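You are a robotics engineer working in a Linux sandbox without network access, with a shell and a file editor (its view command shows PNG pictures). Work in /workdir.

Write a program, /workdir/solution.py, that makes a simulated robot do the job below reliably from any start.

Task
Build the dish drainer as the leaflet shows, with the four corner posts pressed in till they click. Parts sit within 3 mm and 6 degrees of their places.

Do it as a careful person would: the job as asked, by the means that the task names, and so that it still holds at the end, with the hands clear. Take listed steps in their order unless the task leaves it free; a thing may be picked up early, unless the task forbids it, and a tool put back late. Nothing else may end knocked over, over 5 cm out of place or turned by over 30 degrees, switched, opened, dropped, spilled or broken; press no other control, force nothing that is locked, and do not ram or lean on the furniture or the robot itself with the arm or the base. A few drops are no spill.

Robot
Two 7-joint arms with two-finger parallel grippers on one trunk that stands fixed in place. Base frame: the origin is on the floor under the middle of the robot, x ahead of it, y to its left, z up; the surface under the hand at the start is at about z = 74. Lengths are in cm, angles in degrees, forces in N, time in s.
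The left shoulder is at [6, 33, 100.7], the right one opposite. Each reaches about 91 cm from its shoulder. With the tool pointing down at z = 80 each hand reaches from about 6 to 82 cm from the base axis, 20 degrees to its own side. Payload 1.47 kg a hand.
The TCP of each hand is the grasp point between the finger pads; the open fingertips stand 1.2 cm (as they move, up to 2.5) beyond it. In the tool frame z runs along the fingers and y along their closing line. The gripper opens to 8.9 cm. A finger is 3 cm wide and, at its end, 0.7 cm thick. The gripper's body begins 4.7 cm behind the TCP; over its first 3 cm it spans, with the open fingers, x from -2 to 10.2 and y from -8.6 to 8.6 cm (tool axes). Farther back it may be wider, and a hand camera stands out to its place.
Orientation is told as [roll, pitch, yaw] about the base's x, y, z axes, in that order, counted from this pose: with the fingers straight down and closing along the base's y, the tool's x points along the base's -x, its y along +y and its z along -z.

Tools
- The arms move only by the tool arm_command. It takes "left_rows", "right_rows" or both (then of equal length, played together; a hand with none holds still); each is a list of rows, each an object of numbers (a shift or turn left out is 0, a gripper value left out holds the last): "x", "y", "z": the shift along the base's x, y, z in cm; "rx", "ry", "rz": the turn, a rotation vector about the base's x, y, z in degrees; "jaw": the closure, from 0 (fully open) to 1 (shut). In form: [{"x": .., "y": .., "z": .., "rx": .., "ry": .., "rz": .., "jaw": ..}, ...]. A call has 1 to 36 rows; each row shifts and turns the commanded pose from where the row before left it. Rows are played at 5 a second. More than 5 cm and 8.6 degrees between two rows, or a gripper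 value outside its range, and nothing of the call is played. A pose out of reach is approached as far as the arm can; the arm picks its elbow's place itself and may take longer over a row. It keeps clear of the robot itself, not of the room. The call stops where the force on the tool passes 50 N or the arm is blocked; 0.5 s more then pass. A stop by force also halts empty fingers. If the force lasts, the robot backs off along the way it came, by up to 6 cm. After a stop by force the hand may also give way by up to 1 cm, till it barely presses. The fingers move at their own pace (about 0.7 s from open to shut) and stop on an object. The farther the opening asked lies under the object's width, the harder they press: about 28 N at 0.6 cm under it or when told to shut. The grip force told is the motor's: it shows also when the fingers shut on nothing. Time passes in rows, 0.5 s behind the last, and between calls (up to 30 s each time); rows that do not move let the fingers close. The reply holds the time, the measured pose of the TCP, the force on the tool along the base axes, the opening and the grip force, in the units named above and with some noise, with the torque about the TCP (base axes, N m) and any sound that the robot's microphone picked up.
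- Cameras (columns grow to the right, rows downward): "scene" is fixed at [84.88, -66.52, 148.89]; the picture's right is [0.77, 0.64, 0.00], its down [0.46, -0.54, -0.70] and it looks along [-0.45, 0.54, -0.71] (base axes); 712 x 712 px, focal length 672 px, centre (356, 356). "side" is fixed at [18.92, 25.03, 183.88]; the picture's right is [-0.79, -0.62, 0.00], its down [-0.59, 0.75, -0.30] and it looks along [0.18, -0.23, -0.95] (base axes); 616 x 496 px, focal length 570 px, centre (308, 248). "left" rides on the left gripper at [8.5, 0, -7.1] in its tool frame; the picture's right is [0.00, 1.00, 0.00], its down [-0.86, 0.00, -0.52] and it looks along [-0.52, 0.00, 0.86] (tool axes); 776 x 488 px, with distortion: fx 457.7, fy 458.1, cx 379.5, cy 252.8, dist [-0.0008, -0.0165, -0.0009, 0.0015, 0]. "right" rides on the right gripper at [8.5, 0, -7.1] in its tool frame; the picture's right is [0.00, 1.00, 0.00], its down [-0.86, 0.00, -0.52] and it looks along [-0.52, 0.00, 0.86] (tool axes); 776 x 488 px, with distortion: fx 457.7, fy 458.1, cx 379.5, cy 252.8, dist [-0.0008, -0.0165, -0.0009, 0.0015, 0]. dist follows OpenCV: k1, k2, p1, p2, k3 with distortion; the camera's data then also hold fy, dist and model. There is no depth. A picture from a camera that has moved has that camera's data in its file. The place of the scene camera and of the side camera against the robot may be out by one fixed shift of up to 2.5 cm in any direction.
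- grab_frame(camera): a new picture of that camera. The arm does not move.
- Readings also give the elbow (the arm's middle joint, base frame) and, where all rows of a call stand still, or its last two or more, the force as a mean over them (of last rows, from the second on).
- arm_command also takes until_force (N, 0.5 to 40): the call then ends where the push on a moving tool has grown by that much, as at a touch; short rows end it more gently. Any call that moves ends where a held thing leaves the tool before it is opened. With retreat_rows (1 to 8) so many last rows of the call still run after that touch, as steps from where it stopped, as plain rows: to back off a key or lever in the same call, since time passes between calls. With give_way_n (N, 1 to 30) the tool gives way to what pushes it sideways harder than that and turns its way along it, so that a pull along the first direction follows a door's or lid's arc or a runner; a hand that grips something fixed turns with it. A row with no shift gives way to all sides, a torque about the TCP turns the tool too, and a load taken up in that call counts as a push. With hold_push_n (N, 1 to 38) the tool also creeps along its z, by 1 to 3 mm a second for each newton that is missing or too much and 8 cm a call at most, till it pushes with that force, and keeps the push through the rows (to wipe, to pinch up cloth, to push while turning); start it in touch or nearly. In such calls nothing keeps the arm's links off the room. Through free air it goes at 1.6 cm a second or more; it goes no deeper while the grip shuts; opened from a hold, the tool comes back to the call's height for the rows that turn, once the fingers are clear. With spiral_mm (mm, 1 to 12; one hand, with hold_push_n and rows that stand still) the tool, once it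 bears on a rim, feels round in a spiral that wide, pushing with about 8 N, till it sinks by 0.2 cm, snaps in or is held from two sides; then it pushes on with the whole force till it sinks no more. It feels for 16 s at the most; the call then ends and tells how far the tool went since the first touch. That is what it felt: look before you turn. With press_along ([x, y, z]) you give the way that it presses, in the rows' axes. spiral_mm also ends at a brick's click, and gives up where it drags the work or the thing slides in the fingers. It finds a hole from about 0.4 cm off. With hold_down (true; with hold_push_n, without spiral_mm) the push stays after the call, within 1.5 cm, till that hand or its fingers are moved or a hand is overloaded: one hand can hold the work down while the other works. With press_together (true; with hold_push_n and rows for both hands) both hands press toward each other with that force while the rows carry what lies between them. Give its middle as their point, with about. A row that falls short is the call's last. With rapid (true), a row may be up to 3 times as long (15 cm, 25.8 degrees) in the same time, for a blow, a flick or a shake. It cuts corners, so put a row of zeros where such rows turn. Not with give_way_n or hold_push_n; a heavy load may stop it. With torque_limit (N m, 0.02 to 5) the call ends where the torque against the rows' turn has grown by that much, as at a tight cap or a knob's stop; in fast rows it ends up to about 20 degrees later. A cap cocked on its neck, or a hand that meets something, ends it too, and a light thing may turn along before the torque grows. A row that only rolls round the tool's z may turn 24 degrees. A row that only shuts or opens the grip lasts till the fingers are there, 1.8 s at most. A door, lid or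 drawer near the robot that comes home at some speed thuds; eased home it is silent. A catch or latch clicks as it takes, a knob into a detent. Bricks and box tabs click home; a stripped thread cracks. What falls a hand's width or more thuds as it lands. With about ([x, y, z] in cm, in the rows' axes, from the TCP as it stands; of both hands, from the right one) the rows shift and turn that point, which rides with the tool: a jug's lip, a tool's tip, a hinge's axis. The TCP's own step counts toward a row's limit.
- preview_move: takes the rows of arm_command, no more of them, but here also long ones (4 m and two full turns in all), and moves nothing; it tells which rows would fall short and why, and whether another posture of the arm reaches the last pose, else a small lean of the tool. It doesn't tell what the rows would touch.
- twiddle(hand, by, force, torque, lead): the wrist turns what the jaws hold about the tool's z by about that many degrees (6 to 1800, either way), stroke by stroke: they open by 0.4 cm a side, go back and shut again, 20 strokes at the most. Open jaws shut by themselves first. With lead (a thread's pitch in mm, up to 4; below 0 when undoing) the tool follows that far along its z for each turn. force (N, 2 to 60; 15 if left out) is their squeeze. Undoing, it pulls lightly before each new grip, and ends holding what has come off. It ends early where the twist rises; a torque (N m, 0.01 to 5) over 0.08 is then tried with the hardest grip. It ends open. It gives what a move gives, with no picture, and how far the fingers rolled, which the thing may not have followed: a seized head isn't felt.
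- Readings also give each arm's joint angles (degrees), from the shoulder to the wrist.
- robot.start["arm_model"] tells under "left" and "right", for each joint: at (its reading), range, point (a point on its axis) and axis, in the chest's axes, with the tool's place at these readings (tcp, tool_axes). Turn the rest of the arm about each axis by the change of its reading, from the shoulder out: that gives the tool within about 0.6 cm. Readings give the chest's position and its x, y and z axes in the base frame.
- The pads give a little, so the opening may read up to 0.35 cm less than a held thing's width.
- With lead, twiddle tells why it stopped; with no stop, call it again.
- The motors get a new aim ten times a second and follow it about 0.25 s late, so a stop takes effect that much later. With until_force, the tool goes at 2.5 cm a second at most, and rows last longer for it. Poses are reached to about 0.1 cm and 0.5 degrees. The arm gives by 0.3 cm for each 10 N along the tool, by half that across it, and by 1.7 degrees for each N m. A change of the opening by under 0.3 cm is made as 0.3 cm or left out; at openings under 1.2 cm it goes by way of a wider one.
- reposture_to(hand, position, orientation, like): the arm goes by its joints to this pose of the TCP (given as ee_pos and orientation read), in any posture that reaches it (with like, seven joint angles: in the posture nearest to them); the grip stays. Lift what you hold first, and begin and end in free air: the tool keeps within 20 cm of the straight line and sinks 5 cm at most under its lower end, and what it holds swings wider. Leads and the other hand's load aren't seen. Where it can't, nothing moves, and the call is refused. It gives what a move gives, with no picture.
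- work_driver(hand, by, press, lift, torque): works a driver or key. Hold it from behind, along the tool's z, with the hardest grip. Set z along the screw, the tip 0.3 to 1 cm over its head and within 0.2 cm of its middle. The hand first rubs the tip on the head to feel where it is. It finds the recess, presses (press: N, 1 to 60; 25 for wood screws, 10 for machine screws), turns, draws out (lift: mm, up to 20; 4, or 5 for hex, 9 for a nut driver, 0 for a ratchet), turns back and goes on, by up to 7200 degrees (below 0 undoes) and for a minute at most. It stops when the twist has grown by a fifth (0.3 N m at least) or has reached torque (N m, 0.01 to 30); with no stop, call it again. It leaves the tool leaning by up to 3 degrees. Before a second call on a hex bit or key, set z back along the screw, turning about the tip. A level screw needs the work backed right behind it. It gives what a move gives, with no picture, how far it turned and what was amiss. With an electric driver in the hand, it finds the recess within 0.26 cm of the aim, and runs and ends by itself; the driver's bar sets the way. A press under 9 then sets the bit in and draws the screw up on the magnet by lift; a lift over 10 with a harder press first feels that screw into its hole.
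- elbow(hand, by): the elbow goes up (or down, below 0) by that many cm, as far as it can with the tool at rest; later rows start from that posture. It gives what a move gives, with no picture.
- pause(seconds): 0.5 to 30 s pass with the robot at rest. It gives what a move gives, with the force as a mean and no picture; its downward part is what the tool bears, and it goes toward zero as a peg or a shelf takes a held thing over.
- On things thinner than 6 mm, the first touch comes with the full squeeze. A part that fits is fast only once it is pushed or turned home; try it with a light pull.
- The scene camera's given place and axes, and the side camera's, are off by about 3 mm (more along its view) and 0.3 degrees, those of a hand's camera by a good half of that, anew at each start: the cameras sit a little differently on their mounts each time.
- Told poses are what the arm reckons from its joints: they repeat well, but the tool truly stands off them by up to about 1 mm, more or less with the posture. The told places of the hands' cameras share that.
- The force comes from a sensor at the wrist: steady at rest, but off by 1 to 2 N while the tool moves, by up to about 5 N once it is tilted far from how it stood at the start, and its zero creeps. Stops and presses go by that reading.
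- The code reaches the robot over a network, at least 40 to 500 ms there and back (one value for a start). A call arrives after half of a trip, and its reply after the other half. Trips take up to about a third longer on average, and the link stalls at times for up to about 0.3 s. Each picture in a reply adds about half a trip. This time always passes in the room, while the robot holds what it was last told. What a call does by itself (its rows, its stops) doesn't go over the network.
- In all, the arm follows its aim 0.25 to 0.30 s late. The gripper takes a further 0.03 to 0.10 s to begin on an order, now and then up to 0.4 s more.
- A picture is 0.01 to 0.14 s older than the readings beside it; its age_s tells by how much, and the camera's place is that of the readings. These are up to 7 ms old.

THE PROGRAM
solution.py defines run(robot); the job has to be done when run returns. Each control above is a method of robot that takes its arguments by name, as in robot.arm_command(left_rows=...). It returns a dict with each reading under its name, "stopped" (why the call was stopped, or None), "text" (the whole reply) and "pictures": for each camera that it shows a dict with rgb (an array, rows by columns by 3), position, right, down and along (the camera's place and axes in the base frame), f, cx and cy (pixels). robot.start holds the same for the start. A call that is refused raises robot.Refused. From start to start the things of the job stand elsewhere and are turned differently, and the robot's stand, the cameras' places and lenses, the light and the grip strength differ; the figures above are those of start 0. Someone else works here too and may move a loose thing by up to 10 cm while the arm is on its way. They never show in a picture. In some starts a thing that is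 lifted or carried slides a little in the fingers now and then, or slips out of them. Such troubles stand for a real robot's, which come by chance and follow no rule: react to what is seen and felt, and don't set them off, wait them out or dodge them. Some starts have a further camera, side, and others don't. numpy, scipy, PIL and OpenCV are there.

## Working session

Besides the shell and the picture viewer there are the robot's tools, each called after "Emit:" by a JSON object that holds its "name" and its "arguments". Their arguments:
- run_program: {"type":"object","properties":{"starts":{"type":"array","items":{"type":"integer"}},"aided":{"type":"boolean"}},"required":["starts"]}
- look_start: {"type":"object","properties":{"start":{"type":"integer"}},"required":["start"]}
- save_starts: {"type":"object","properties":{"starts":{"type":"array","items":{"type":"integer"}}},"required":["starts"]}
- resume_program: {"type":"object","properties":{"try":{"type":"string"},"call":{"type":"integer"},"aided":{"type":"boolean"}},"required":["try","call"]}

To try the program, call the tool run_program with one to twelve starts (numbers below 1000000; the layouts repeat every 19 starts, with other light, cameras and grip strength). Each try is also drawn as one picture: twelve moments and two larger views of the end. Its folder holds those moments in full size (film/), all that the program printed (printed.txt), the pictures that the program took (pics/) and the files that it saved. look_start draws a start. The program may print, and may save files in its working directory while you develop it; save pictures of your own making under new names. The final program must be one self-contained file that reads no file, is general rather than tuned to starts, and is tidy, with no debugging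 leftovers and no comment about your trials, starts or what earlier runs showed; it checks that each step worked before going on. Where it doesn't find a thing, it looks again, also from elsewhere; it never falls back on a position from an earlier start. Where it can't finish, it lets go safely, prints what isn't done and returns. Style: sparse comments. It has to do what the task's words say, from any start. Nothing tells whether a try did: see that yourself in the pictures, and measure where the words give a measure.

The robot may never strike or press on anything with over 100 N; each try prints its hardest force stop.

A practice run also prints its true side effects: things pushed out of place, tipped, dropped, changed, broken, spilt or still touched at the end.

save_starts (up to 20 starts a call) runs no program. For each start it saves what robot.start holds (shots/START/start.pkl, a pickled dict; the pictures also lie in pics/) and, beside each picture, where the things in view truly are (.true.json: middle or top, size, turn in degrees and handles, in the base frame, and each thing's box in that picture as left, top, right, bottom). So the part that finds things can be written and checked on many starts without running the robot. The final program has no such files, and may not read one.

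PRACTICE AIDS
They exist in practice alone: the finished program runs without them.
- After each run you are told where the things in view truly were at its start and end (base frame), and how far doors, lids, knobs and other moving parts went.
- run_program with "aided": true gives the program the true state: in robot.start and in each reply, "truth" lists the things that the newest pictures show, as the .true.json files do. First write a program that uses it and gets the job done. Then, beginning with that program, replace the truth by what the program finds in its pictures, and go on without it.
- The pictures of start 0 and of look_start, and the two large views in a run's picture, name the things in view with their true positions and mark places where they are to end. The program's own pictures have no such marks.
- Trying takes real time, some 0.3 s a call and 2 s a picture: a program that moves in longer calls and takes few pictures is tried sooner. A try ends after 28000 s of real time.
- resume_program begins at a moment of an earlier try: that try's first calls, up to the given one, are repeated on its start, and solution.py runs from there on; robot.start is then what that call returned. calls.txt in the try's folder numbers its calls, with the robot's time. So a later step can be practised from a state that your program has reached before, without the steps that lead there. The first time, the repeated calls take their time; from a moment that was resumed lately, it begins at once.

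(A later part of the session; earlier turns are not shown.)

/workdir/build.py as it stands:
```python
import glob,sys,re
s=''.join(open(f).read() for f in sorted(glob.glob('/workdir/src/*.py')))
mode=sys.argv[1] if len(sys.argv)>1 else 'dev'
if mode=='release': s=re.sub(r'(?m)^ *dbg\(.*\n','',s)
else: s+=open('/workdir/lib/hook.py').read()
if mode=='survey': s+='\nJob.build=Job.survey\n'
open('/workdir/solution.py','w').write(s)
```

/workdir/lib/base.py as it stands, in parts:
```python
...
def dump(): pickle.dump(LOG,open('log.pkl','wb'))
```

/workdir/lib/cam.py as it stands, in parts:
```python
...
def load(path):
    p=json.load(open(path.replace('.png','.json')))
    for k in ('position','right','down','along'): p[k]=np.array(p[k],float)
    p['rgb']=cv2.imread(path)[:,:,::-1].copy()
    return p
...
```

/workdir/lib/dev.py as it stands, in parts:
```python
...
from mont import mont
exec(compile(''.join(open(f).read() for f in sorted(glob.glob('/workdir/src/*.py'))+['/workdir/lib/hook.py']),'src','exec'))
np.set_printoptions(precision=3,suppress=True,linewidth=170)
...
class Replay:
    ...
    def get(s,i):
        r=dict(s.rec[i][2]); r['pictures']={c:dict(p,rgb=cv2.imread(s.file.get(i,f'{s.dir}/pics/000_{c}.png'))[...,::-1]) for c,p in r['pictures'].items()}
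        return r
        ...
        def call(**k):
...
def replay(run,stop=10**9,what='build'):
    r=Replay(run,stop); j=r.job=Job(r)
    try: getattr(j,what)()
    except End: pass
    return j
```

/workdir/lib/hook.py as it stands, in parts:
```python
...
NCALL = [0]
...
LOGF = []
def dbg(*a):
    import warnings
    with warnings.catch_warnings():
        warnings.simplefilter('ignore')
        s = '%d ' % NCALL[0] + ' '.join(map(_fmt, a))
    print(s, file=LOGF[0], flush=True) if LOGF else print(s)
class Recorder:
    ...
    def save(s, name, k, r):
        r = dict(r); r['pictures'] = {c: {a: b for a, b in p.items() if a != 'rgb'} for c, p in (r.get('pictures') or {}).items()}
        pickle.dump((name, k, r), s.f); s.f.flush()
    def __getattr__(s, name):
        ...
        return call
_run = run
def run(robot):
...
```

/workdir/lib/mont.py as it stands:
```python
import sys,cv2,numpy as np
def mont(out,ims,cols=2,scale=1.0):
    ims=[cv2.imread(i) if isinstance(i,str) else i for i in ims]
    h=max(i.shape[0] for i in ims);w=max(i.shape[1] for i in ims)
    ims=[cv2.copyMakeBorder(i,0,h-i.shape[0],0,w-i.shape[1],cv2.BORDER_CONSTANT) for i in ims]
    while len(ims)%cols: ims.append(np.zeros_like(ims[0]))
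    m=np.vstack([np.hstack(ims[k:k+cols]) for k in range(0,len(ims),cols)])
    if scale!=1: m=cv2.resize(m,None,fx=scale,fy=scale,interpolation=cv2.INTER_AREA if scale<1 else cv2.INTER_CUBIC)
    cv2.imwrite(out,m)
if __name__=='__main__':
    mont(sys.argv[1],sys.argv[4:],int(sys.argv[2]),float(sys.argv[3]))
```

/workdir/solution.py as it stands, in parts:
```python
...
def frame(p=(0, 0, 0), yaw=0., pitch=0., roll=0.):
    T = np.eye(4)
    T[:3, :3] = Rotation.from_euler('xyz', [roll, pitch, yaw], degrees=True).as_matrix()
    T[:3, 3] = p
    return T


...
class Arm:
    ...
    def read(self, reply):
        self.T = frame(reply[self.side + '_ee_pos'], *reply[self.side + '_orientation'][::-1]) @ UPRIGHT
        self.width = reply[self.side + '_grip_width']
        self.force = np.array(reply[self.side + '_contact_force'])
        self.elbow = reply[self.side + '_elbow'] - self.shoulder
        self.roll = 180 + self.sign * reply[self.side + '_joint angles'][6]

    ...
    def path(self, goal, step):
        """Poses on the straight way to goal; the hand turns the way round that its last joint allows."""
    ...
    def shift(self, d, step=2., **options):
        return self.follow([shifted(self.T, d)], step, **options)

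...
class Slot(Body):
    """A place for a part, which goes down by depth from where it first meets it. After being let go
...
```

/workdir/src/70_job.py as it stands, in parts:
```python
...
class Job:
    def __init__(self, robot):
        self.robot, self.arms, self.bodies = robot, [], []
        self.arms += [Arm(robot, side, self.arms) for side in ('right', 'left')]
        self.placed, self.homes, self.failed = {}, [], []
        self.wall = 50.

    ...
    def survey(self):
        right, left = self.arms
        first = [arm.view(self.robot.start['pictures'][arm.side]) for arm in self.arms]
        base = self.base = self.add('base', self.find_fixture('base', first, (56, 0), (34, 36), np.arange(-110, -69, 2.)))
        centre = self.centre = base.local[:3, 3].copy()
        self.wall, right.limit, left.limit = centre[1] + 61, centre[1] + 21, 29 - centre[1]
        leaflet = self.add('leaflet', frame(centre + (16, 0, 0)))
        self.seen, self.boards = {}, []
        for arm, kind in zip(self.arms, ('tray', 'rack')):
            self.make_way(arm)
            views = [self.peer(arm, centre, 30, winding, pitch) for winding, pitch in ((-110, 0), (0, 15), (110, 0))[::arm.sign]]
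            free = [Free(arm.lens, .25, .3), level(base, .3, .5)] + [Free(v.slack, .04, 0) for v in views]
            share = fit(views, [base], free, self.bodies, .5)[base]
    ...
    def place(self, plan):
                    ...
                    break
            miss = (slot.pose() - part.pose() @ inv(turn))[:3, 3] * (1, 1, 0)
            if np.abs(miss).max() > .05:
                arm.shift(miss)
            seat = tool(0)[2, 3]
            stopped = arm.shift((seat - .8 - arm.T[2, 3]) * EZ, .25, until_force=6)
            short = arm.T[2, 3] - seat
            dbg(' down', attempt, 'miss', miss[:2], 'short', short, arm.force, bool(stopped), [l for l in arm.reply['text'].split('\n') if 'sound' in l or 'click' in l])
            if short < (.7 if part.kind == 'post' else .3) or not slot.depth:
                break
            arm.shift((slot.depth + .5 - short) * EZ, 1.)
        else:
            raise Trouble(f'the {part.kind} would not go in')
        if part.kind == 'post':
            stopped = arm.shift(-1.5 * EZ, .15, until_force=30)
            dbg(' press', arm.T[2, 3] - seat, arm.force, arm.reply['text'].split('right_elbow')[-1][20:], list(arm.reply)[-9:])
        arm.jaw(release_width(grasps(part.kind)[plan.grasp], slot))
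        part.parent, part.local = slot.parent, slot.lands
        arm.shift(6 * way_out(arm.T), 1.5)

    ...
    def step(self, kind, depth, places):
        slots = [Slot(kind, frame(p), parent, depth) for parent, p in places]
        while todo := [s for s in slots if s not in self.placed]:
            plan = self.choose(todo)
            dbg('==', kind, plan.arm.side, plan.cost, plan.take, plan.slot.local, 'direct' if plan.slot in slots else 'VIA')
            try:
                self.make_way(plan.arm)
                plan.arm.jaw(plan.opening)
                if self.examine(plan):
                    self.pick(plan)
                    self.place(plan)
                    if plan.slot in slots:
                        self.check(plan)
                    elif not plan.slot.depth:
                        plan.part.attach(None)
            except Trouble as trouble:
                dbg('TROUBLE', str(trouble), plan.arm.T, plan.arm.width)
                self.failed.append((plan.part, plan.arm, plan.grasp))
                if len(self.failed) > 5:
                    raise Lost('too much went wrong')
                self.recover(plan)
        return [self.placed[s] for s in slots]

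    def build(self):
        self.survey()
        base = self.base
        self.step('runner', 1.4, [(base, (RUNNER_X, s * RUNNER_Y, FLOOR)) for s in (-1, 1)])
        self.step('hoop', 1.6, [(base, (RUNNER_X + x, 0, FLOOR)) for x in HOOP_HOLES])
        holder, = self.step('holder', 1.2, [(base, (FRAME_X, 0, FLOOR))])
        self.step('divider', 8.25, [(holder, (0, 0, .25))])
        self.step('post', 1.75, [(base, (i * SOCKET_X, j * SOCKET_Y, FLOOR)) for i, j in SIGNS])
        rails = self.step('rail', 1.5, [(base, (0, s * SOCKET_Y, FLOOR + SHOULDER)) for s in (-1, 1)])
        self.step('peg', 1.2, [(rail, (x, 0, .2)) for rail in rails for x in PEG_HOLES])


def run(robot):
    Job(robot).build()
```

```bash
cd /workdir && python - <<'E'
import re
s=open('src/70_job.py').read()
s=s.replace("""        self.placed, self.homes, self.failed = {}, [], []
""","""        self.placed, self.homes, self.failed, self.slots = {}, [], [], {}
""")
s=s.replace("""        slots = [Slot(kind, frame(p), parent, depth) for parent, p in places]
""","""        slots = self.slots.setdefault(kind, [Slot(kind, frame(p), parent, depth) for parent, p in places])
""")
s=s.replace("""            if short < (.7 if part.kind == 'post' else .3) or not slot.depth:
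                break
            arm.shift(""","""            if short > slot.depth - .35 > 0 and attempt:
                before = arm.T
                arm.call('arm_command', **{arm.side + '_rows': [dict(z=0)] * 2}, hold_push_n=8, spiral_mm=3, press_along=[0, 0, -1])
                short = arm.T[2, 3] - seat
                dbg(' spiral', short, (arm.T - before)[:3, 3], arm.force, arm.reply['text'].split('chest axes')[-1][50:])
            if short < (.7 if part.kind == 'post' else .3) or not slot.depth:
                break
            arm.shift(""")
s=s.replace("""arm.reply['text'].split('right_elbow')[-1][20:], list(arm.reply)[-9:])""","""arm.reply['text'].split('chest axes')[-1][50:], list(arm.reply)[-4:])""")
s=s.replace("""        self.survey()
        base = self.base
""","""        base = self.base
""").replace("""    Job(robot).build()""","""    job = Job(robot)
    job.survey()
    job.build()""")
open('src/70_job.py','w').write(s)

h=open('lib/hook.py').read()
h=h[:h.index('_run = run')]+'''
import io, base64, zlib
class _P(pickle.Pickler):
    def persistent_id(s, o):
        if isinstance(o, type) and globals().get(o.__name__) is o and o.__name__ in ('Job', 'Arm', 'Body', 'Slot', 'View', 'Plan', 'Grasp'): return o.__name__
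        if type(o).__name__ in ('Recorder', 'Replay'): return 'robot'
        if type(o).__name__ == 'View': return 'none'
def dump_job(job):
    f = io.BytesIO(); keep = [a.__dict__.pop('reply', None) for a in job.arms]
    _P(f).dump(job)
    for a, r in zip(job.arms, keep): a.reply = r
    return f.getvalue()
def load_job(data, robot):
    u = type('U', (pickle.Unpickler,), dict(persistent_load=lambda s, i: robot if i == 'robot' else None if i == 'none' else globals()[i]))(io.BytesIO(data))
    return u.load()
_choose = Job.choose
def choose(s, *a, **k):
    if LOGF: open('state_%d.pkl' % NCALL[0], 'wb').write(dump_job(s))
    return _choose(s, *a, **k)
Job.choose = choose
RESUME = None
_run = run
def run(robot):
    LOGF.append(open('log.txt', 'w')); t = time.time()
    try:
        if RESUME:
            NCALL[0] = RESUME[0]
            job = load_job(zlib.decompress(base64.b64decode(RESUME[1])), Recorder(robot))
            for a in job.arms: a.read(robot.start)
            job.build()
        else: _run(Recorder(robot))
    except Exception: dbg(traceback.format_exc()); print(traceback.format_exc()[-300:])
    dbg('real', time.time() - t, 'cpu', time.process_time())
'''
h=h.replace("pickle.dump((name, k, r), s.f)","pickle.dump((name, k, r, NCALL[0]), s.f)")
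open('lib/hook.py','w').write(h)
b=open('build.py').read()
b=b.replace("if mode=='survey': s+='\\nJob.build=Job.survey\\n'","""if mode=='survey': s+='\\nJob.build=lambda s: None\\n'
if mode=='resume':
    import base64,zlib
    d=open(glob.glob(f'/workdir/runs/{int(sys.argv[2]):03d}_*')[0]+f'/state_{sys.argv[3]}.pkl','rb').read()
    s+=f'\\nRESUME=({sys.argv[3]},{base64.b64encode(zlib.compress(d))!r})\\n'""")
open('build.py','w').write(b)
d=open('lib/dev.py').read()
d=d.replace("    try: getattr(j,what)()\n","    try:\n        j.survey()\n        if what=='build': j.build()\n")
open('lib/dev.py','w').write(d)
E
cat > t3.py <<'E'
import sys; sys.path.insert(0,'lib')
from dev import *
j=replay(8,161)
open('runs/008_start0/state_161.pkl','wb').write(dump_job(j))
print(len(dump_job(j)), [(b.kind) for b in j.placed.values()])
E
python t3.py | tail -2; python build.py resume 8 161; ls -la solution.py
```

```text
161 == holder right 0.00 <0.00 0.00 8.27|180.0 0.0 -90.0> <9.40 0.00 0.72|0.0 0.0 0.0> direct
8995 ['runner', 'runner', 'hoop', 'hoop', 'hoop', 'hoop', 'hoop', 'hoop']
-rw-r--r-- 1 agent agent 64730 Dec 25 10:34 solution.py
```

Emit:
{"name": "resume_program", "arguments": {"try": "008_start0", "call": 161}}

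```text
start 0: the program ran to its end; ended at 666 s after 205 calls; force stops 0; side effects: none; picture: runs/009_start0/film.png
truly, at the start (base frame, cm): drainer base middle [49.5, -2.0, 75.2], turned -91.0 degrees; hoop runner middle [53.4, 44.5, 75.4], turned -157.0 degrees; hoop runner middle [39.9, 25.9, 75.8], turned -117.0 degrees; plate hoop middle [55.4, 38.2, 79.4], turned -91.0 degrees; plate hoop middle [55.3, 34.1, 79.4], turned -91.0 degrees; plate hoop middle [55.3, 30.0, 79.4], turned -91.0 degrees; plate hoop middle [55.2, 25.9, 79.4], turned -91.0 degrees; plate hoop middle [55.1, 21.8, 79.4], turned -91.0 degrees; plate hoop middle [55.0, 17.7, 79.4], turned -91.0 degrees; side rail middle [48.1, -47.0, 75.7], turned -2.0 degrees; side rail middle [48.3, -42.2, 75.7], turned -2.0 degrees; cup peg middle [38.1, -29.0, 78.6], turned -92.0 degrees; cup peg middle [45.1, -29.2, 78.6], turned -92.0 degrees; cup peg middle [52.1, -29.4, 78.6], turned -92.0 degrees; cup peg middle [59.1, -29.6, 78.6], turned -92.0 degrees; cutlery holder middle [54.4, -36.0, 79.2], turned -92.0 degrees
truly, at the end (base frame, cm): drainer base middle [49.5, -2.0, 75.2], turned -91.0 degrees; hoop runner middle [45.6, 1.2, 75.5], turned 89.0 degrees; hoop runner middle [53.6, 1.1, 75.5], turned 89.0 degrees; plate hoop middle [49.5, -5.0, 78.9], turned -91.0 degrees; plate hoop middle [49.6, -2.8, 78.9], turned -91.0 degrees; plate hoop middle [49.6, -0.1, 78.9], turned -91.0 degrees; plate hoop middle [49.7, 2.7, 78.9], turned -91.0 degrees; plate hoop middle [49.7, 4.9, 78.9], turned -91.0 degrees; plate hoop middle [49.6, 7.7, 78.9], turned -91.0 degrees; side rail middle [57.7, -2.2, 82.0], turned 89.0 degrees; side rail middle [41.3, -1.9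, 82.0], turned 89.0 degrees; cup peg middle [41.5, 2.6, 84.7], turned 59.0 degrees; cup peg middle [41.3, -6.4, 84.7], turned 59.0 degrees; cup peg middle [57.9, 2.3, 84.7], turned 59.0 degrees; cup peg middle [57.7, -6.7, 84.7], turned 59.0 degrees; cutlery holder middle [49.4, -11.4, 78.9], turned -91.0 degrees
```

```bash
cd /workdir && cut -c1-330 runs/009_start0/log.txt | sed 's/-0\.00\b/0/g; s/\b0\.00\b/0/g; s/-0\.0\b/0/g; s/\b0\.0\b/0/g; s/\b0\././g'
```

```text
161 == holder right 0 <0 0 8.27|180.0 0 -90.0> <9.40 0 .72|0 0 0> direct
167 pre holder (.68 182) moved <.13 0 -.06|-.2 -.4 .7> local <54.33 -36.00 74.90|.1 -.2 88.8>
170  grip 5.00 (-.30 -.10 -.40) <-.05 .04 .04|-.1 0 .1>
173  aim part (.65 139) base (.84 120) grip (-.01 0 0 -.16 0 -.02) base (.07 -.02) wide .66 (-.01 0 .03 -.16 -.04 -.20) w 5.00
175  aim part (.65 139) base (.80 88) grip (-.02 .01 0 -.29 0 -.07) base (.01 .03) wide .66 (-.01 0 .03 -.14 -.04 -.24) w 5.00
177  down 0 miss (-.05 -.08) short 1.08 (-.20 -.20 -.20) True ()
180  aim part (.67 139) base (.82 88) grip (-.01 .01 0 -.23 0 -.07) base (-.03 -.01) wide .68 (-.01 .01 .03 -.15 -.02 -.11) w 5.00
182  down 1 miss (.12 .07) short 1.08 (.20 .20 0) True ()
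183  spiral -.12 (-.23 0 -1.20) (.10 .30 -.20) 01, .0001, 1.0]]
stopped in row 2 (right hand): it sank and bears again, or is held from two sides; the commanded pose is now the measured one
186  check (.69 173) <.02 .10 .07|.8 -.1 .2>
186 == divider right .29 <0 0 10.50|180.0 0 180.0> <0 0 .25|0 0 0> direct
189 pre divider (.76 115) moved <-.03 0 0|-2.8 0 0> local <-6.98 -1.01 1.30|-2.8 0 90.0>
192  grip .28 (.30 .20 -.30) <-.06 -.01 -.04|.3 .2 .2>
196  aim part (.75 92) base (.83 284) grip (-.01 .03 0 .18 0 .01) base (-.01 -.02) wide .83 (-.05 .01 .20 -.02 .15 .30) w .28
198  aim part (.78 93) base (.81 278) grip (.01 .03 0 .23 0 .12) base (-.04 .01) wide .84 (-.10 .03 .16 -.01 1.93 .63) w .28
200  down 0 miss (.06 .10) short .18 (-.10 .30 .10) True ()
203  check (.76 62) <.01 -.05 .20|-.9 -.5 -.3>
203 == post left 0 <0 0 6.82|-180.0 0 -120.0> <-12.20 8.20 .72|0 0 0> direct
207 pre post (.77 80) moved <.04 .10 0|-.3 .1 .1> local <-10.50 10.80 1.20|-.3 .1 0>
210  grip 1.40 (-.60 .50 .70) <-.04 -.07 .02|0 -.4 -.1>
213  aim part (.81 68) base (.73 164) grip (-.01 .01 0 .19 0 0) base (-.11 -.03) wide .85 (-.07 0 .07 .01 -.06 0) w 1.40
215  aim part (.80 68) base (.76 81) grip (-.01 .01 0 .17 0 0) base (-.02 0) wide .87 (-.04 0 .05 0 .27 0) w 1.40
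217  down 0 miss (.04 .10) short .11 (-.60 .50 1.00) True ()
218  press 0 (-11.20 5.10 24.20) 0, 1.0]]
heard: snap (chest position chest axes heard pictures)
221  check (.81 82) <.17 -.02 .20|.1 -.3 0>
221 == post right 0 <0 0 6.82|180.0 0 -45.0> <-12.20 -8.20 .72|0 0 0> direct
225 pre post (.80 80) moved <-.06 -.12 0|-.2 0 0> local <-3.50 10.80 1.20|-.2 0 0>
228  grip 1.40 (-.10 .50 -.80) <-.01 .01 .06|0 -.1 -.1>
231  aim part (.79 68) base (.70 231) grip (.02 .02 0 -.28 0 0) base (.13 -.03) wide .79 (.04 0 -.04 -.03 .10 0) w 1.40
233  aim part (.89 70) base (.62 90) grip (.01 .02 0 -.34 0 0) base (.03 .02) wide .90 (.04 0 -.03 -.04 .31 0) w 1.40
235  down 0 miss (-.05 -.06) short .10 (-.90 1.40 -.10) True ()
236  press -.15 (-7.40 -6.40 21.20) 5, -.0002, 1.0]]
heard: snap (chest position chest axes heard pictures)
239  check (.69 82) <-.08 -.03 .02|-.1 .5 0>
239 == post right 0 <0 0 6.82|180.0 0 -45.0> <12.20 -8.20 .72|0 0 0> direct
242 pre post (.81 80) moved <-.02 .06 0|-.2 0 0> local <3.50 10.80 1.20|-.2 0 0>
245  grip 1.40 (-.10 .30 -.60) <-.02 .01 .08|0 -.1 .2>
248  aim part (.82 70) base (.72 186) grip (0 .02 0 -.35 0 0) base (-.02 .07) wide .83 (-.01 0 .01 -.04 .08 0) w 1.40
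250  aim part (.88 68) base (.65 159) grip (-.02 .01 0 -.32 0 0) base (-.01 0) wide .90 (0 0 .01 -.03 .20 0) w 1.40
251  down 0 miss (.01 .04) short .10 (-.30 .50 -.50) True ()
252  press -.45 (-9.30 -2.60 21.50) 0, 1.0]]
heard: snap (chest position chest axes heard pictures)
255  check (.79 82) <-.09 -.01 .11|0 .1 0>
255 == post right 0 <0 0 6.82|180.0 0 -45.0> <12.20 8.20 .72|0 0 0> direct
258 pre post (.82 80) moved <.01 .02 0|-.2 .1 0> local <10.50 10.80 1.20|-.2 .1 0>
261  grip 1.40 (-.50 .60 -.30) <-.06 0 -.04|.2 0 0>
264  aim part (.89 69) base (.70 189) grip (-.01 .01 0 -.11 0 0) base (-.03 -.02) wide .89 (.02 0 -.02 -.02 .24 0) w 1.40
266  aim part (.90 68) base (.64 159) grip (-.02 .01 0 -.12 0 0) base (-.02 .03) wide .92 (-.01 0 .01 -.01 .20 0) w 1.40
268  down 0 miss (.12 -.05) short .09 (-.50 .20 .50) True ()
269  press -.13 (-11.40 -2.60 22.30) 0, 1.0]]
heard: snap (chest position chest axes heard pictures)
272  check (.79 82) <-.14 -.02 .13|-.1 .2 0>
272 == rail right 0 <0 0 2.81|180.0 0 0> <0 -8.20 7.32|0 0 0> direct
275 pre rail (.89 147) moved <.05 -.01 0|0 0 0> local <-.03 -7.40 1.00|0 0 .1>
278  grip 1.80 (.10 .30 -.60) <.01 -.01 .07|.2 .2 0>
281  aim part (.87 68) base (.72 103) grip (-.04 0 0 0 0 -.14) base (.02 -.03) wide .88 (.02 0 -.04 0 -.26 -.01) w 1.80
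283  aim part (.87 69) base (.64 66) grip (-.04 0 0 .01 0 -.13) base (.03 0) wide .88 (.01 0 -.03 .02 -.24 -.01) w 1.80
284  down 0 miss (-.02 .04) short -.02 (-.80 -.10 .10) True ()
287  check (.86 156) <-.01 .03 -.01|.1 -.1 0>
287 == rail right 0 <0 0 2.81|180.0 0 0> <0 8.20 7.32|0 0 0> direct
290 pre rail (.91 150) moved <0 0 0|0 0 .1> local <-.05 -12.20 1.00|0 0 0>
293  grip 1.80 (.10 .60 -.30) <.03 -.07 .02|-.1 0 -.2>
296  aim part (.88 71) base (.66 95) grip (-.02 .01 0 0 0 -.20) base (-.03 .03) wide .90 (.04 0 -.06 -.02 -.34 -.02) w 1.80
298  aim part (.90 71) base (.57 62) grip (-.03 .01 0 .01 0 -.20) base (.01 -.01) wide .91 (.04 0 -.05 .02 -.33 -.01) w 1.80
299  down 0 miss (-.04 .02) short -.01 (-.60 .70 -.70) True ()
302  check (.82 156) <-.08 .03 .01|.3 0 .1>
302 == peg right 0 <0 0 6.42|180.0 0 -60.0> <-4.50 0 .20|0 0 0> direct
306 pre peg (.83 76) moved <-.10 -.09 0|-.2 0 0> local <-10.50 5.50 1.40|-.2 0 0>
309  grip 1.28 (-.20 .50 -.50) <-.03 0 -.05|.3 0 -.1>
313  aim part (.73 50) base (.55 193) grip (0 0 0 -.11 0 0) base (.08 .04) wide .75 (-.07 0 .07 0 -.28 0) w 1.28
315  aim part (.78 50) base (.56 143) grip (0 0 0 -.06 0 0) base (0 -.01) wide .66 (-.08 -.01 .01 -.02 4.45 .01) w 1.28
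316  down 0 miss (-.03 -.03) short 0 (-.60 .30 -.30) True ()
319  check (.86 78) <-.08 .06 .13|0 0 -.1>
319 == peg right 0 <0 0 6.42|180.0 0 -60.0> <4.50 0 .20|0 0 0> direct
322 pre peg (.81 76) moved <0 .04 0|-.1 0 -.1> local <-3.50 5.50 1.40|-.1 0 0>
325  grip 1.28 (-.30 0 -.30) <.06 .02 -.07|-.1 -.3 .1>
328  aim part (.71 52) base (.52 167) grip (0 0 0 -.23 0 0) base (-.01 .03) wide .76 (-.10 0 .10 -.13 -.40 .01) w 1.28
330  aim part (.78 52) base (.58 116) grip (-.01 0 0 -.26 0 0) base (0 -.02) wide .81 (-.09 0 .10 -.09 -.35 0) w 1.28
332  down 0 miss (.11 .11) short -.03 (-.50 .10 .60) True ()
335  check (.82 78) <-.11 .04 .16|.1 0 0>
335 == peg right 0 <0 0 6.42|180.0 0 -60.0> <-4.50 0 .20|0 0 0> direct
338 pre peg (.80 76) moved <-.01 .03 0|-.2 .2 0> local <3.50 5.50 1.40|-.2 .2 0>
341  grip 1.28 (-.40 .40 0) <-.02 -.07 -.05|-.1 -.3 -.1>
344  aim part (.76 50) base (.64 193) grip (.04 .01 0 .31 0 0) base (-.05 -.03) wide .76 (-.06 0 .07 .11 -.19 0) w 1.28
346  aim part (.75 50) base (.63 132) grip (.03 0 0 0 0 0) base (0 -.02) wide .81 (-.13 0 .15 .18 -.40 0) w 1.28
347  down 0 miss (0 0) short -.06 (-.40 .10 .40) True ()
350  check (.79 78) <-.05 .06 .12|0 0 -.1>
350 == peg right 0 <0 0 6.42|180.0 0 -60.0> <4.50 0 .20|0 0 0> direct
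353 pre peg (.81 76) moved <.01 .02 0|-.2 0 0> local <10.50 5.49 1.40|-.2 0 0>
356  grip 1.28 (-.60 .30 .10) <0 -.06 .07|.1 -.3 -.1>
359  aim part (.72 51) base (.57 160) grip (.02 0 0 0 0 0) base (-.02 .04) wide .75 (-.07 0 .07 -.08 -.35 0) w 1.28
361  aim part (.78 51) base (.57 112) grip (.02 0 0 -.09 0 0) base (-.01 .01) wide .71 (-.11 -.01 .05 -.34 4.03 0) w 1.28
363  down 0 miss (.07 -.01) short -.04 (-.50 -.10 .40) True ()
366  check (.80 78) <-.07 .06 .21|0 -.1 0>
366 real 484.73 cpu 16.75
```

View /workdir/runs/009_start0/film.png

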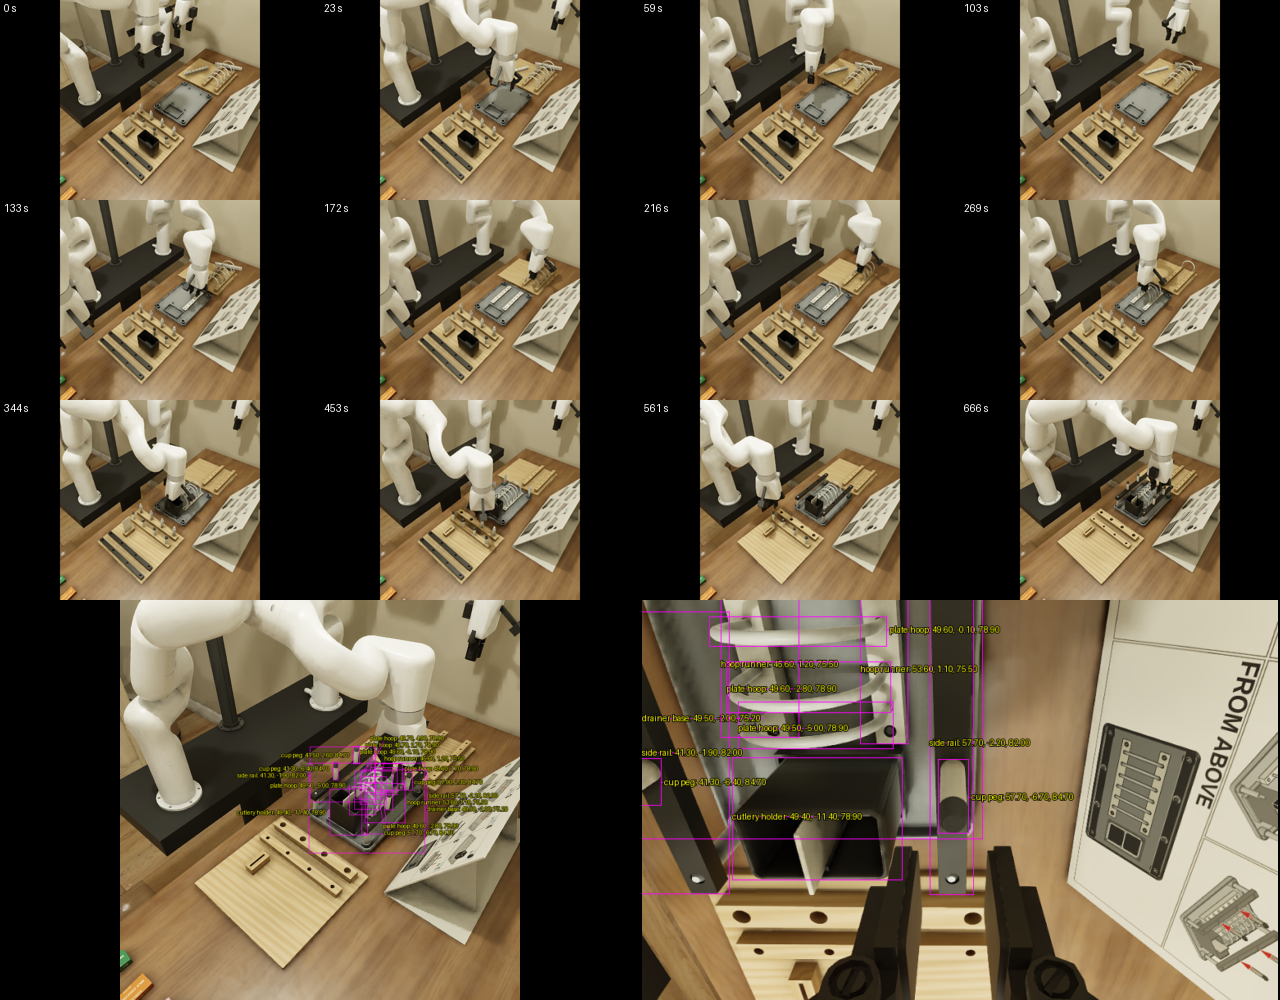

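```bash
cd /workdir && sed -i 's/if short > slot.depth - .35 > 0 and attempt:/if short > slot.depth - .35 > 0:/' src/70_job.py && python build.py dev
```

```text
(no output)
```

Emit:
{"name": "run_program", "arguments": {"starts": [1,2,4,5,7,8]}}

```text
start 1: the program ran to its end; ended at 720 s after 366 calls; force stops 0; side effects: none; picture: runs/010_start1/film.png
truly, at the start (base frame, cm): drainer base middle [49.9, 1.3, 75.2], turned -87.0 degrees; hoop runner middle [53.1, 50.2, 75.3], turned -48.0 degrees; hoop runner middle [38.6, 38.1, 75.8], turned -114.0 degrees; plate hoop middle [56.8, 41.2, 79.4], turned -97.0 degrees; plate hoop middle [56.3, 37.1, 79.4], turned -97.0 degrees; plate hoop middle [55.8, 33.0, 79.4], turned -97.0 degrees; plate hoop middle [55.3, 29.0, 79.4], turned -97.0 degrees; plate hoop middle [54.8, 24.9, 79.4], turned -97.0 degrees; plate hoop middle [54.4, 20.8, 79.4], turned -97.0 degrees; side rail middle [48.5, -42.4, 75.7], turned 0.0 degrees; side rail middle [48.5, -37.6, 75.7], turned 0.0 degrees; cup peg middle [38.0, -24.7, 78.6], turned -90.0 degrees; cup peg middle [45.0, -24.7, 78.6], turned -90.0 degrees; cup peg middle [52.0, -24.7, 78.6], turned -90.0 degrees; cup peg middle [59.0, -24.7, 78.6], turned -90.0 degrees; cutlery holder middle [49.5, -50.8, 78.2], turned -158.0 degrees
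truly, at the end (base frame, cm): drainer base middle [50.1, 1.2, 75.2], turned -87.0 degrees; hoop runner middle [45.9, 4.2, 75.5], turned -87.0 degrees; hoop runner middle [53.9, 4.6, 75.5], turned 93.0 degrees; plate hoop middle [50.2, -1.6, 78.9], turned -87.0 degrees; plate hoop middle [50.1, 0.6, 78.9], turned -87.0 degrees; plate hoop middle [50.0, 3.2, 78.9], turned -87.0 degrees; plate hoop middle [49.8, 5.6, 78.9], turned -87.0 degrees; plate hoop middle [49.7, 8.4, 78.9], turned -87.0 degrees; plate hoop middle [49.6, 10.6, 78.9], turned -87.0 degrees; side rail middle [58.3, 1.6, 82.0], turned 93.0 degrees; side rail middle [41.9, 0.7, 82.0], turned 93.0 degrees; cup peg middle [41.7, 5.2, 84.7], turned 48.0 degrees; cup peg middle [42.2, -3.8, 84.7], turned 49.0 degrees; cup peg middle [58.1, 6.1, 84.7], turned 48.0 degrees; cup peg middle [58.6, -2.9, 84.7], turned 64.0 degrees; cutlery holder middle [50.5, -8.3, 78.9], turned -87.0 degrees

start 2: the program ran to its end; ended at 757 s after 385 calls; force stops 0; side effects: none; picture: runs/010_start2/film.png
truly, at the start (base frame, cm): drainer base middle [48.7, -8.1, 75.2], turned -91.0 degrees; hoop runner middle [48.7, 27.6, 75.8], turned -88.0 degrees; hoop runner middle [60.6, 36.4, 74.8], turned 4.0 degrees; plate hoop middle [56.5, 31.5, 79.4], turned -90.0 degrees; plate hoop middle [56.5, 27.4, 79.4], turned -90.0 degrees; plate hoop middle [56.5, 23.3, 79.4], turned -90.0 degrees; plate hoop middle [56.5, 19.2, 79.4], turned -90.0 degrees; plate hoop middle [56.5, 15.1, 79.4], turned -90.0 degrees; plate hoop middle [56.5, 11.0, 79.4], turned -90.0 degrees; side rail middle [49.5, -52.1, 75.7], turned 6.0 degrees; side rail middle [49.0, -47.4, 75.7], turned 6.0 degrees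; cup peg middle [37.2, -35.7, 78.6], turned -84.0 degrees; cup peg middle [44.1, -34.9, 78.6], turned -84.0 degrees; cup peg middle [51.1, -34.2, 78.6], turned -84.0 degrees; cup peg middle [58.0, -33.4, 78.6], turned -84.0 degrees; cutlery holder middle [54.3, -40.4, 79.2], turned -84.0 degrees
truly, at the end (base frame, cm): drainer base middle [48.5, -8.3, 75.2], turned -90.0 degrees; hoop runner middle [52.6, -5.1, 75.5], turned -90.0 degrees; hoop runner middle [44.6, -5.1, 75.5], turned -90.0 degrees; plate hoop middle [48.5, -11.0, 78.9], turned -90.0 degrees; plate hoop middle [48.5, -8.8, 78.9], turned -90.0 degrees; plate hoop middle [48.6, -6.6, 78.9], turned -90.0 degrees; plate hoop middle [48.6, -3.5, 78.9], turned -90.0 degrees; plate hoop middle [48.6, -1.0, 78.9], turned -90.0 degrees; plate hoop middle [48.6, 1.5, 78.9], turned -90.0 degrees; side rail middle [56.8, -8.3, 82.0], turned 90.0 degrees; side rail middle [40.3, -8.2, 82.0], turned 90.0 degrees; cup peg middle [40.3, -3.7, 84.7], turned 75.0 degrees; cup peg middle [40.3, -12.7, 84.7], turned 75.0 degrees; cup peg middle [56.8, -3.8, 84.7], turned 75.0 degrees; cup peg middle [56.8, -12.8, 84.7], turned 75.0 degrees; cutlery holder middle [48.4, -17.7, 78.9], turned -90.0 degrees

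start 4: the program ran to its end; ended at 625 s after 360 calls; force stops 0; side effects: none; picture: runs/010_start4/film.png
truly, at the start (base frame, cm): drainer base middle [62.8, 0.3, 75.2], turned -91.0 degrees; hoop runner middle [55.1, 34.8, 75.8], turned -88.0 degrees; hoop runner middle [42.3, 33.8, 75.5], turned -70.0 degrees; plate hoop middle [66.2, 45.4, 79.4], turned -88.0 degrees; plate hoop middle [66.3, 41.3, 79.4], turned -88.0 degrees; plate hoop middle [66.5, 37.2, 79.4], turned -88.0 degrees; plate hoop middle [66.6, 33.1, 79.4], turned -88.0 degrees; plate hoop middle [66.8, 29.0, 79.4], turned -88.0 degrees; plate hoop middle [66.9, 24.9, 79.4], turned -88.0 degrees; side rail middle [58.5, -42.4, 75.7], turned 0.0 degrees; side rail middle [58.5, -37.6, 75.7], turned 0.0 degrees; cup peg middle [48.0, -24.7, 78.6], turned -90.0 degrees; cup peg middle [55.0, -24.7, 78.6], turned -90.0 degrees; cup peg middle [62.0, -24.7, 78.6], turned -90.0 degrees; cup peg middle [69.0, -24.7, 78.6], turned -90.0 degrees; cutlery holder middle [58.5, -49.8, 78.2], turned 124.0 degrees
truly, at the end (base frame, cm): drainer base middle [62.8, 0.3, 75.2], turned -91.0 degrees; hoop runner middle [58.8, 3.5, 75.5], turned -91.0 degrees; hoop runner middle [66.8, 3.5, 75.5], turned -91.0 degrees; plate hoop middle [62.8, -2.9, 78.9], turned -91.0 degrees; plate hoop middle [62.7, -0.2, 78.9], turned -91.0 degrees; plate hoop middle [62.8, 2.2, 78.9], turned -91.0 degrees; plate hoop middle [62.9, 4.8, 78.9], turned -91.0 degrees; plate hoop middle [62.9, 7.5, 78.9], turned -91.0 degrees; plate hoop middle [62.9, 10.0, 78.9], turned -91.0 degrees; side rail middle [71.1, 0.3, 82.0], turned 89.0 degrees; side rail middle [54.6, 0.4, 82.0], turned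 90.0 degrees; cup peg middle [71.1, 4.7, 84.7], turned -46.0 degrees; cup peg middle [54.6, -4.1, 84.7], turned 60.0 degrees; cup peg middle [54.7, 4.9, 84.7], turned 59.0 degrees; cup peg middle [71.0, -4.2, 84.7], turned -31.0 degrees; cutlery holder middle [62.8, -9.1, 78.9], turned 89.0 degrees

start 5: the program ran to its end; ended at 125 s after 52 calls; force stops 0; side effects: none; picture: runs/010_start5/film.png
truly, at the start (base frame, cm): drainer base middle [44.7, 1.5, 75.2], turned -88.0 degrees; hoop runner middle [62.1, 33.2, 74.8], turned 98.0 degrees; hoop runner middle [25.6, 14.9, 74.8], turned -86.0 degrees; plate hoop middle [51.5, 41.5, 79.4], turned -90.0 degrees; plate hoop middle [51.5, 37.4, 79.4], turned -90.0 degrees; plate hoop middle [51.5, 33.3, 79.4], turned -90.0 degrees; plate hoop middle [51.5, 29.2, 79.4], turned -90.0 degrees; plate hoop middle [51.5, 25.1, 79.4], turned -90.0 degrees; plate hoop middle [51.5, 21.0, 79.4], turned -90.0 degrees; side rail middle [45.8, -42.9, 75.7], turned 3.0 degrees; side rail middle [45.5, -38.1, 75.7], turned 3.0 degrees; cup peg middle [34.2, -25.9, 78.6], turned -87.0 degrees; cup peg middle [41.2, -25.5, 78.6], turned -87.0 degrees; cup peg middle [48.2, -25.0, 78.6], turned -87.0 degrees; cup peg middle [55.2, -24.6, 78.6], turned -87.0 degrees; cutlery holder middle [51.1, -31.4, 79.2], turned -87.0 degrees
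truly, at the end (base frame, cm): drainer base middle [44.7, 1.5, 75.2], turned -88.0 degrees; hoop runner middle [64.1, 33.5, 75.0], turned 98.0 degrees; hoop runner middle [25.6, 14.9, 74.8], turned -86.0 degrees; plate hoop middle [51.5, 41.5, 79.4], turned -90.0 degrees; plate hoop middle [51.5, 37.4, 79.4], turned -90.0 degrees; plate hoop middle [51.5, 33.3, 79.4], turned -90.0 degrees; plate hoop middle [51.5, 29.2, 79.4], turned -90.0 degrees; plate hoop middle [51.5, 25.1, 79.4], turned -90.0 degrees; plate hoop middle [51.5, 21.0, 79.4], turned -90.0 degrees; side rail middle [45.8, -42.9, 75.7], turned 3.0 degrees; side rail middle [45.5, -38.1, 75.7], turned 3.0 degrees; cup peg middle [34.2, -25.9, 78.6], turned -87.0 degrees; cup peg middle [41.2, -25.5, 78.6], turned -87.0 degrees; cup peg middle [48.2, -25.0, 78.6], turned -87.0 degrees; cup peg middle [55.2, -24.6, 78.6], turned -87.0 degrees; cutlery holder middle [51.1, -31.4, 79.2], turned -87.0 degrees
 in step
    plan = self.choose(todo)
  File "solution.py", line 1319, in choose
    return _choose(s, *a, **k)
  File "solution.py", line 1219, in choose
    raise Lost(f'no {slots[0].kind} can be gripped and brought to its place')
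<run_path>.Lost: no runner can be gripped and brought to its place

start 7: the program ran to its end; ended at 298 s after 162 calls; force stops 0; side effects: none; picture: runs/010_start7/film.png
truly, at the start (base frame, cm): drainer base middle [56.7, 7.9, 75.2], turned -89.0 degrees; hoop runner middle [71.4, 42.0, 74.8], turned -90.0 degrees; hoop runner middle [44.7, 38.3, 75.8], turned 112.0 degrees; plate hoop middle [63.3, 48.4, 79.4], turned -103.0 degrees; plate hoop middle [62.4, 44.4, 79.4], turned -103.0 degrees; plate hoop middle [61.5, 40.4, 79.4], turned -103.0 degrees; plate hoop middle [60.6, 36.4, 79.4], turned -103.0 degrees; plate hoop middle [59.7, 32.4, 79.4], turned -103.0 degrees; plate hoop middle [58.8, 28.4, 79.4], turned -103.0 degrees; side rail middle [54.7, -36.8, 75.7], turned -2.0 degrees; side rail middle [54.9, -32.0, 75.7], turned -2.0 degrees; cup peg middle [44.7, -18.8, 78.6], turned -92.0 degrees; cup peg middle [51.7, -19.0, 78.6], turned -92.0 degrees; cup peg middle [58.7, -19.2, 78.6], turned -92.0 degrees; cup peg middle [65.7, -19.4, 78.6], turned -92.0 degrees; cutlery holder middle [57.4, -44.4, 78.2], turned 178.0 degrees
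truly, at the end (base frame, cm): drainer base middle [56.7, 7.9, 75.2], turned -89.0 degrees; hoop runner middle [60.7, 11.2, 75.5], turned -89.0 degrees; hoop runner middle [52.7, 10.9, 75.5], turned 91.0 degrees; plate hoop middle [37.9, 16.3, 74.3], turned 49.0 degrees; plate hoop middle [56.8, 7.0, 78.9], turned -88.0 degrees; plate hoop middle [56.7, 10.0, 78.9], turned -88.0 degrees; plate hoop middle [56.7, 12.3, 78.9], turned -88.0 degrees; plate hoop middle [56.7, 14.8, 78.9], turned -88.0 degrees; plate hoop middle [56.6, 17.3, 78.9], turned -88.0 degrees; side rail middle [54.7, -36.8, 75.7], turned -2.0 degrees; side rail middle [54.9, -32.0, 75.7], turned -2.0 degrees; cup peg middle [44.7, -18.8, 78.6], turned -92.0 degrees; cup peg middle [51.7, -19.0, 78.6], turned -92.0 degrees; cup peg middle [58.7, -19.2, 78.6], turned -92.0 degrees; cup peg middle [65.7, -19.4, 78.6], turned -92.0 degrees; cutlery holder middle [57.4, -44.4, 78.2], turned 178.0 degrees
5, in step
    plan = self.choose(todo)
  File "solution.py", line 1319, in choose
    return _choose(s, *a, **k)
  File "solution.py", line 1219, in choose
    raise Lost(f'no {slots[0].kind} can be gripped and brought to its place')
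<run_path>.Lost: no hoop can be gripped and brought to its place

start 8: the program ran to its end; ended at 357 s after 196 calls; force stops 0; side effects: drainer cup0 is still touched; picture: runs/010_start8/film.png
truly, at the start (base frame, cm): drainer base middle [65.5, 4.8, 75.2], turned -91.0 degrees; hoop runner middle [58.7, 38.5, 75.8], turned -87.0 degrees; hoop runner middle [48.3, 38.4, 75.8], turned -63.0 degrees; plate hoop middle [69.7, 49.2, 79.4], turned -87.0 degrees; plate hoop middle [69.9, 45.1, 79.4], turned -87.0 degrees; plate hoop middle [70.1, 41.0, 79.4], turned -87.0 degrees; plate hoop middle [70.2, 36.9, 79.4], turned -87.0 degrees; plate hoop middle [70.4, 32.8, 79.4], turned -87.0 degrees; plate hoop middle [70.6, 28.8, 79.4], turned -87.0 degrees; side rail middle [64.3, -38.4, 75.7], turned 5.0 degrees; side rail middle [63.9, -33.6, 75.7], turned 5.0 degrees; cup peg middle [52.3, -21.8, 78.6], turned -85.0 degrees; cup peg middle [59.2, -21.1, 78.6], turned -85.0 degrees; cup peg middle [66.2, -20.5, 78.6], turned -85.0 degrees; cup peg middle [73.2, -19.8, 78.6], turned -85.0 degrees; cutlery holder middle [74.8, -26.8, 79.2], turned 103.0 degrees
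truly, at the end (base frame, cm): drainer base middle [65.5, 4.8, 75.2], turned -91.0 degrees; hoop runner middle [61.6, 8.0, 75.5], turned 89.0 degrees; hoop runner middle [69.6, 7.9, 75.5], turned -91.0 degrees; plate hoop middle [65.5, 1.7, 78.9], turned -91.0 degrees; plate hoop middle [65.6, 4.3, 78.9], turned -91.0 degrees; plate hoop middle [65.6, 6.7, 78.9], turned -91.0 degrees; plate hoop middle [65.6, 9.4, 78.9], turned -91.0 degrees; plate hoop middle [65.6, 11.7, 78.9], turned -91.0 degrees; plate hoop middle [65.7, 14.5, 78.9], turned -91.0 degrees; side rail middle [64.3, -38.4, 75.7], turned 5.0 degrees; side rail middle [63.9, -33.6, 75.7], turned 5.0 degrees; cup peg middle [52.3, -21.8, 78.6], turned -85.0 degrees; cup peg middle [59.2, -21.1, 78.6], turned -85.0 degrees; cup peg middle [66.2, -20.5, 78.6], turned -85.0 degrees; cup peg middle [73.2, -19.8, 78.6], turned -85.0 degrees; cutlery holder middle [64.7, -4.7, 80.8], turned 89.0 degrees
1.2, [(base, (FRAME_X, 0, FLOOR))])
              ~~~~~~~~~^^^^^^^^^^^^^^^^^^^^^^^^^^^^^^^^^^^^^^^^^^^^^^
  File "solution.py", line 1252, in step
    self.recover(plan)
    ~~~~~~~~~~~~^^^^^^
  File "solution.py", line 1225, in recover
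    raise Lost('still holding')
<run_path>.Lost: still holding
```

```bash
cd /workdir; cat > lg.sh <<'E'
#!/bin/bash
# lg.sh RUN_startN [grep -v pattern] [from] [to]: compact log
f=$(ls -d /workdir/runs/$1*|head -1)/log.txt
grep -v -e cand -e "${2:-aim part}" $f | grep -v '^ ' | awk -v a=${3:-0} -v b=${4:-99999} '$1+0>=a && $1+0<=b' | cut -c1-260 | sed 's/-0\.00\b/0/g; s/\b0\.00\b/0/g; s/-0\.0\b/0/g; s/\b0\.0\b/0/g; s/\b0\././g; s/ True ()//' | awk '/==|TROUBLE/{printf "\n%s",$1} {$1=""; printf "%s;", $0}'; echo
E
for s in 1 2 4 5 7 8; do echo "## $s"; grep -e real -e TROUBLE -e found -e spiral -e BUMP -e SHORT -e press -e heard runs/010_start$s/log.txt | cut -c1-150 | sed 's/-0\.00\b/0/g; s/\b0\././g' | tr '\n' ';'; echo; done; ./lg.sh 010_start5; ./lg.sh 010_start8 xx 180
```

```text
## 1
179  spiral -.03 (.26 -.40 -1.09) (-.10 .80 .60) 0]];212  press -.04 (-6.80 -10.20 23.80) 5, -.0003, 1.0]];heard: snap (chest axes head pan, tilt heard pictures);229  press -.02 (-12.70 5.30 25.90) .0, 1.0]];heard: snap (chest axes head pan, tilt heard pictures);247  spiral -.03 (.00 .13 -1.55) (-.10 -1.50 .00) 0]];heard: snap;248  press -.03 (-1.70 -1.70 1.20) 1, -.0001, 1.0]];265  press .00 (-11.60 -3.40 24.00) .0, 1.0]];heard: snap (chest axes head pan, tilt heard pictures);366 real 712.68 cpu 50.36;
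## 2
176  spiral -.01 (-.47 -.05 -1.11) (.30 -.40 .00) .0, 1.0]];228  spiral -.06 (-.14 -.10 -1.54) (1.20 .90 -2.40) 0]];heard: snap;229  press -.15 (-7.50 -8.80 25.10) 5, -.0002, 1.0]] (right joints allow a turn about the tool's z of chest position chest axes pictures);245  press -.03 (-10.10 -8.30 23.00) 7, -.0002, 1.0]];heard: snap (chest position chest axes heard pictures);262  press -.64 (-8.70 -3.00 19.70) 05, .0001, 1.0]];heard: snap (chest position chest axes heard pictures);279  press -.07 (-13.40 -4.00 26.00) 08, .0001, 1.0]];heard: snap (chest position chest axes heard pictures);296  spiral -.03 (-.01 .00 -1.23) (.30 -.90 -.40) 0]];313  spiral -.02 (-.13 -.03 -1.27) (.10 -.40 .20) 0]];385 real 754.47 cpu 53.03;
## 4
177  spiral -.12 (-.01 .07 -1.16) (-.90 -.10 .40) 0]];210  press -.09 (-11.30 -6.80 25.30) 7, -.0001, 1.0]];heard: snap (chest position chest axes heard pictures);227  press -.02 (-7.70 -8.10 20.40) 5, -.0003, 1.0]];heard: snap (chest position chest axes heard pictures);245  press -.03 (-9.40 2.00 18.90) .0, 1.0]];heard: snap (chest position chest axes heard pictures);262  press -.03 (-9.60 -3.10 19.40) .0, 1.0]];heard: snap (chest position chest axes heard pictures);360 real 662.56 cpu 51.89;
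## 5
43 TROUBLE the lift was stopped <62.18 32.94 80.13|-179.1 -12.1 98.4> .00;52 found runner .75 <63.23 33.53 75.07|89.8 -.1 98.6>;52 real 158.00 cpu 36.23;
## 7
147 TROUBLE stopped in row 12 (left hand): the held thing left the tool; the commanded pose is now the measured one <58.49 16.29 93.41|-179.9 .0 -2.4;155 found hoop .29 <45.71 14.47 74.93|116.0 82.2 -.8>;162 found hoop .86 <35.57 12.71 74.49|-173.4 89.6 -115.6>;162 real 350.99 cpu 42.36;
## 8
178  spiral .44 (.06 .03 -.58) (.20 -2.60 7.80) .0, 1.0]];195  spiral .46 (-.05 -.26 -1.08) (-.30 .50 .30) 0]];196 TROUBLE the holder would not go in <64.96 -4.82 84.89|-179.2 -10.9 -1.2> 4.99;196 real 413.68 cpu 37.79;
 fixture base .48 <44.44 1.61 74.00|0 0 -87.7> .81; lens <-.16 .15 -.20|0 -.1 .1> <44.64 1.44 74.00|0 0 -88.0> (.84 1928) ((0 0 .03) (0 .01 -.01) (0 0 -.02)); fixture tray .52 <44.92 -30.74 74.00|0 0 3.4> .70; group <44.94 -30.72 74.00|0 0 3.4> (.80 .30 .73 .82 .70 .74 .73 .74 .66 .68 .67 .65); loose holder <50.96 -31.38 74.97|.3 .1 93.4> .67; lens <.15 -.01 -.23|0 .1 0> <44.69 1.61 74.00|0 0 -87.8> (.89 1909) ((0 0 .02) (-.01 -.01 -.01) (0 .01 -.01)); fixture rack .47 <43.40 31.30 74.00|0 0 .2> .77; group <43.40 31.29 74.00|0 0 .2> (.85 .77 .80 .79 .82 .80 .82); loose runner <61.98 33.33 74.07|-1.0 .3 98.3> .86; loose runner <10.50 26.62 75.24|105.1 -4.2 86.5> .26; fixture leaflet 1.36 <64.85 .40 74.00|0 0 1.5> .80;
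34 == runner left .86 <-.39 0 3.06|180.0 -12.0 0> <-3.20 -4.00 .72|0 0 0> direct; pre runner (.92 211) moved <.01 -.03 0|1.9 -.5 .1> local <62.00 33.35 74.07|1.0 -.1 98.4>; grip 2.01 (0 -.20 -.40) <.01 .11 -.01|0 0 -.2>;
43 TROUBLE the lift was stopped <62.18 32.94 80.13|-179.1 -12.1 98.4> 0; found runner .75 <63.23 33.53 75.07|89.8 -.1 98.6>; Traceback (most recent call last):; no runner can be gripped and brought to its place;; real 158.00 cpu 36.23;
 aim part (.37 130) base (.76 130) grip (0 0 0 -.18 0 -.01) base (0 -.02) wide .48 (-.15 -.03 .04 -1.26 -1.37 -.34) w 4.99; aim part (.36 129) base (.74 141) grip (-.01 .01 0 .04 0 .08) base (.03 .04) wide .41 (-.14 0 .03 .40 -1.32 -.10) w 4.99; down 1 miss (.10 .02) short .52 (.30 0 .40); aim part (.36 129) base (.79 142) grip (-.03 0 0 .07 0 0) base (-.03 -.01) wide .45 (-.16 -.02 .01 -.59 -.34 -.05) w 4.99; down 2 miss (-.01 -.01) short .46 (.10 -.70 0); aim part (.40 129) base (.80 131) grip (-.08 .01 0 .26 0 .08) base (.01 .02) wide .45 (-.11 -.02 .02 .12 -.88 -.06) w 4.99; down 3 miss (-.11 .11) short 1.54 (.30 -.60 .80); spiral .46 (-.05 -.26 -1.08) (-.30 .50 .30) 0]];
196 TROUBLE the holder would not go in <64.96 -4.82 84.89|-179.2 -10.9 -1.2> 4.99; Traceback (most recent call last):; real 413.68 cpu 37.79;
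```

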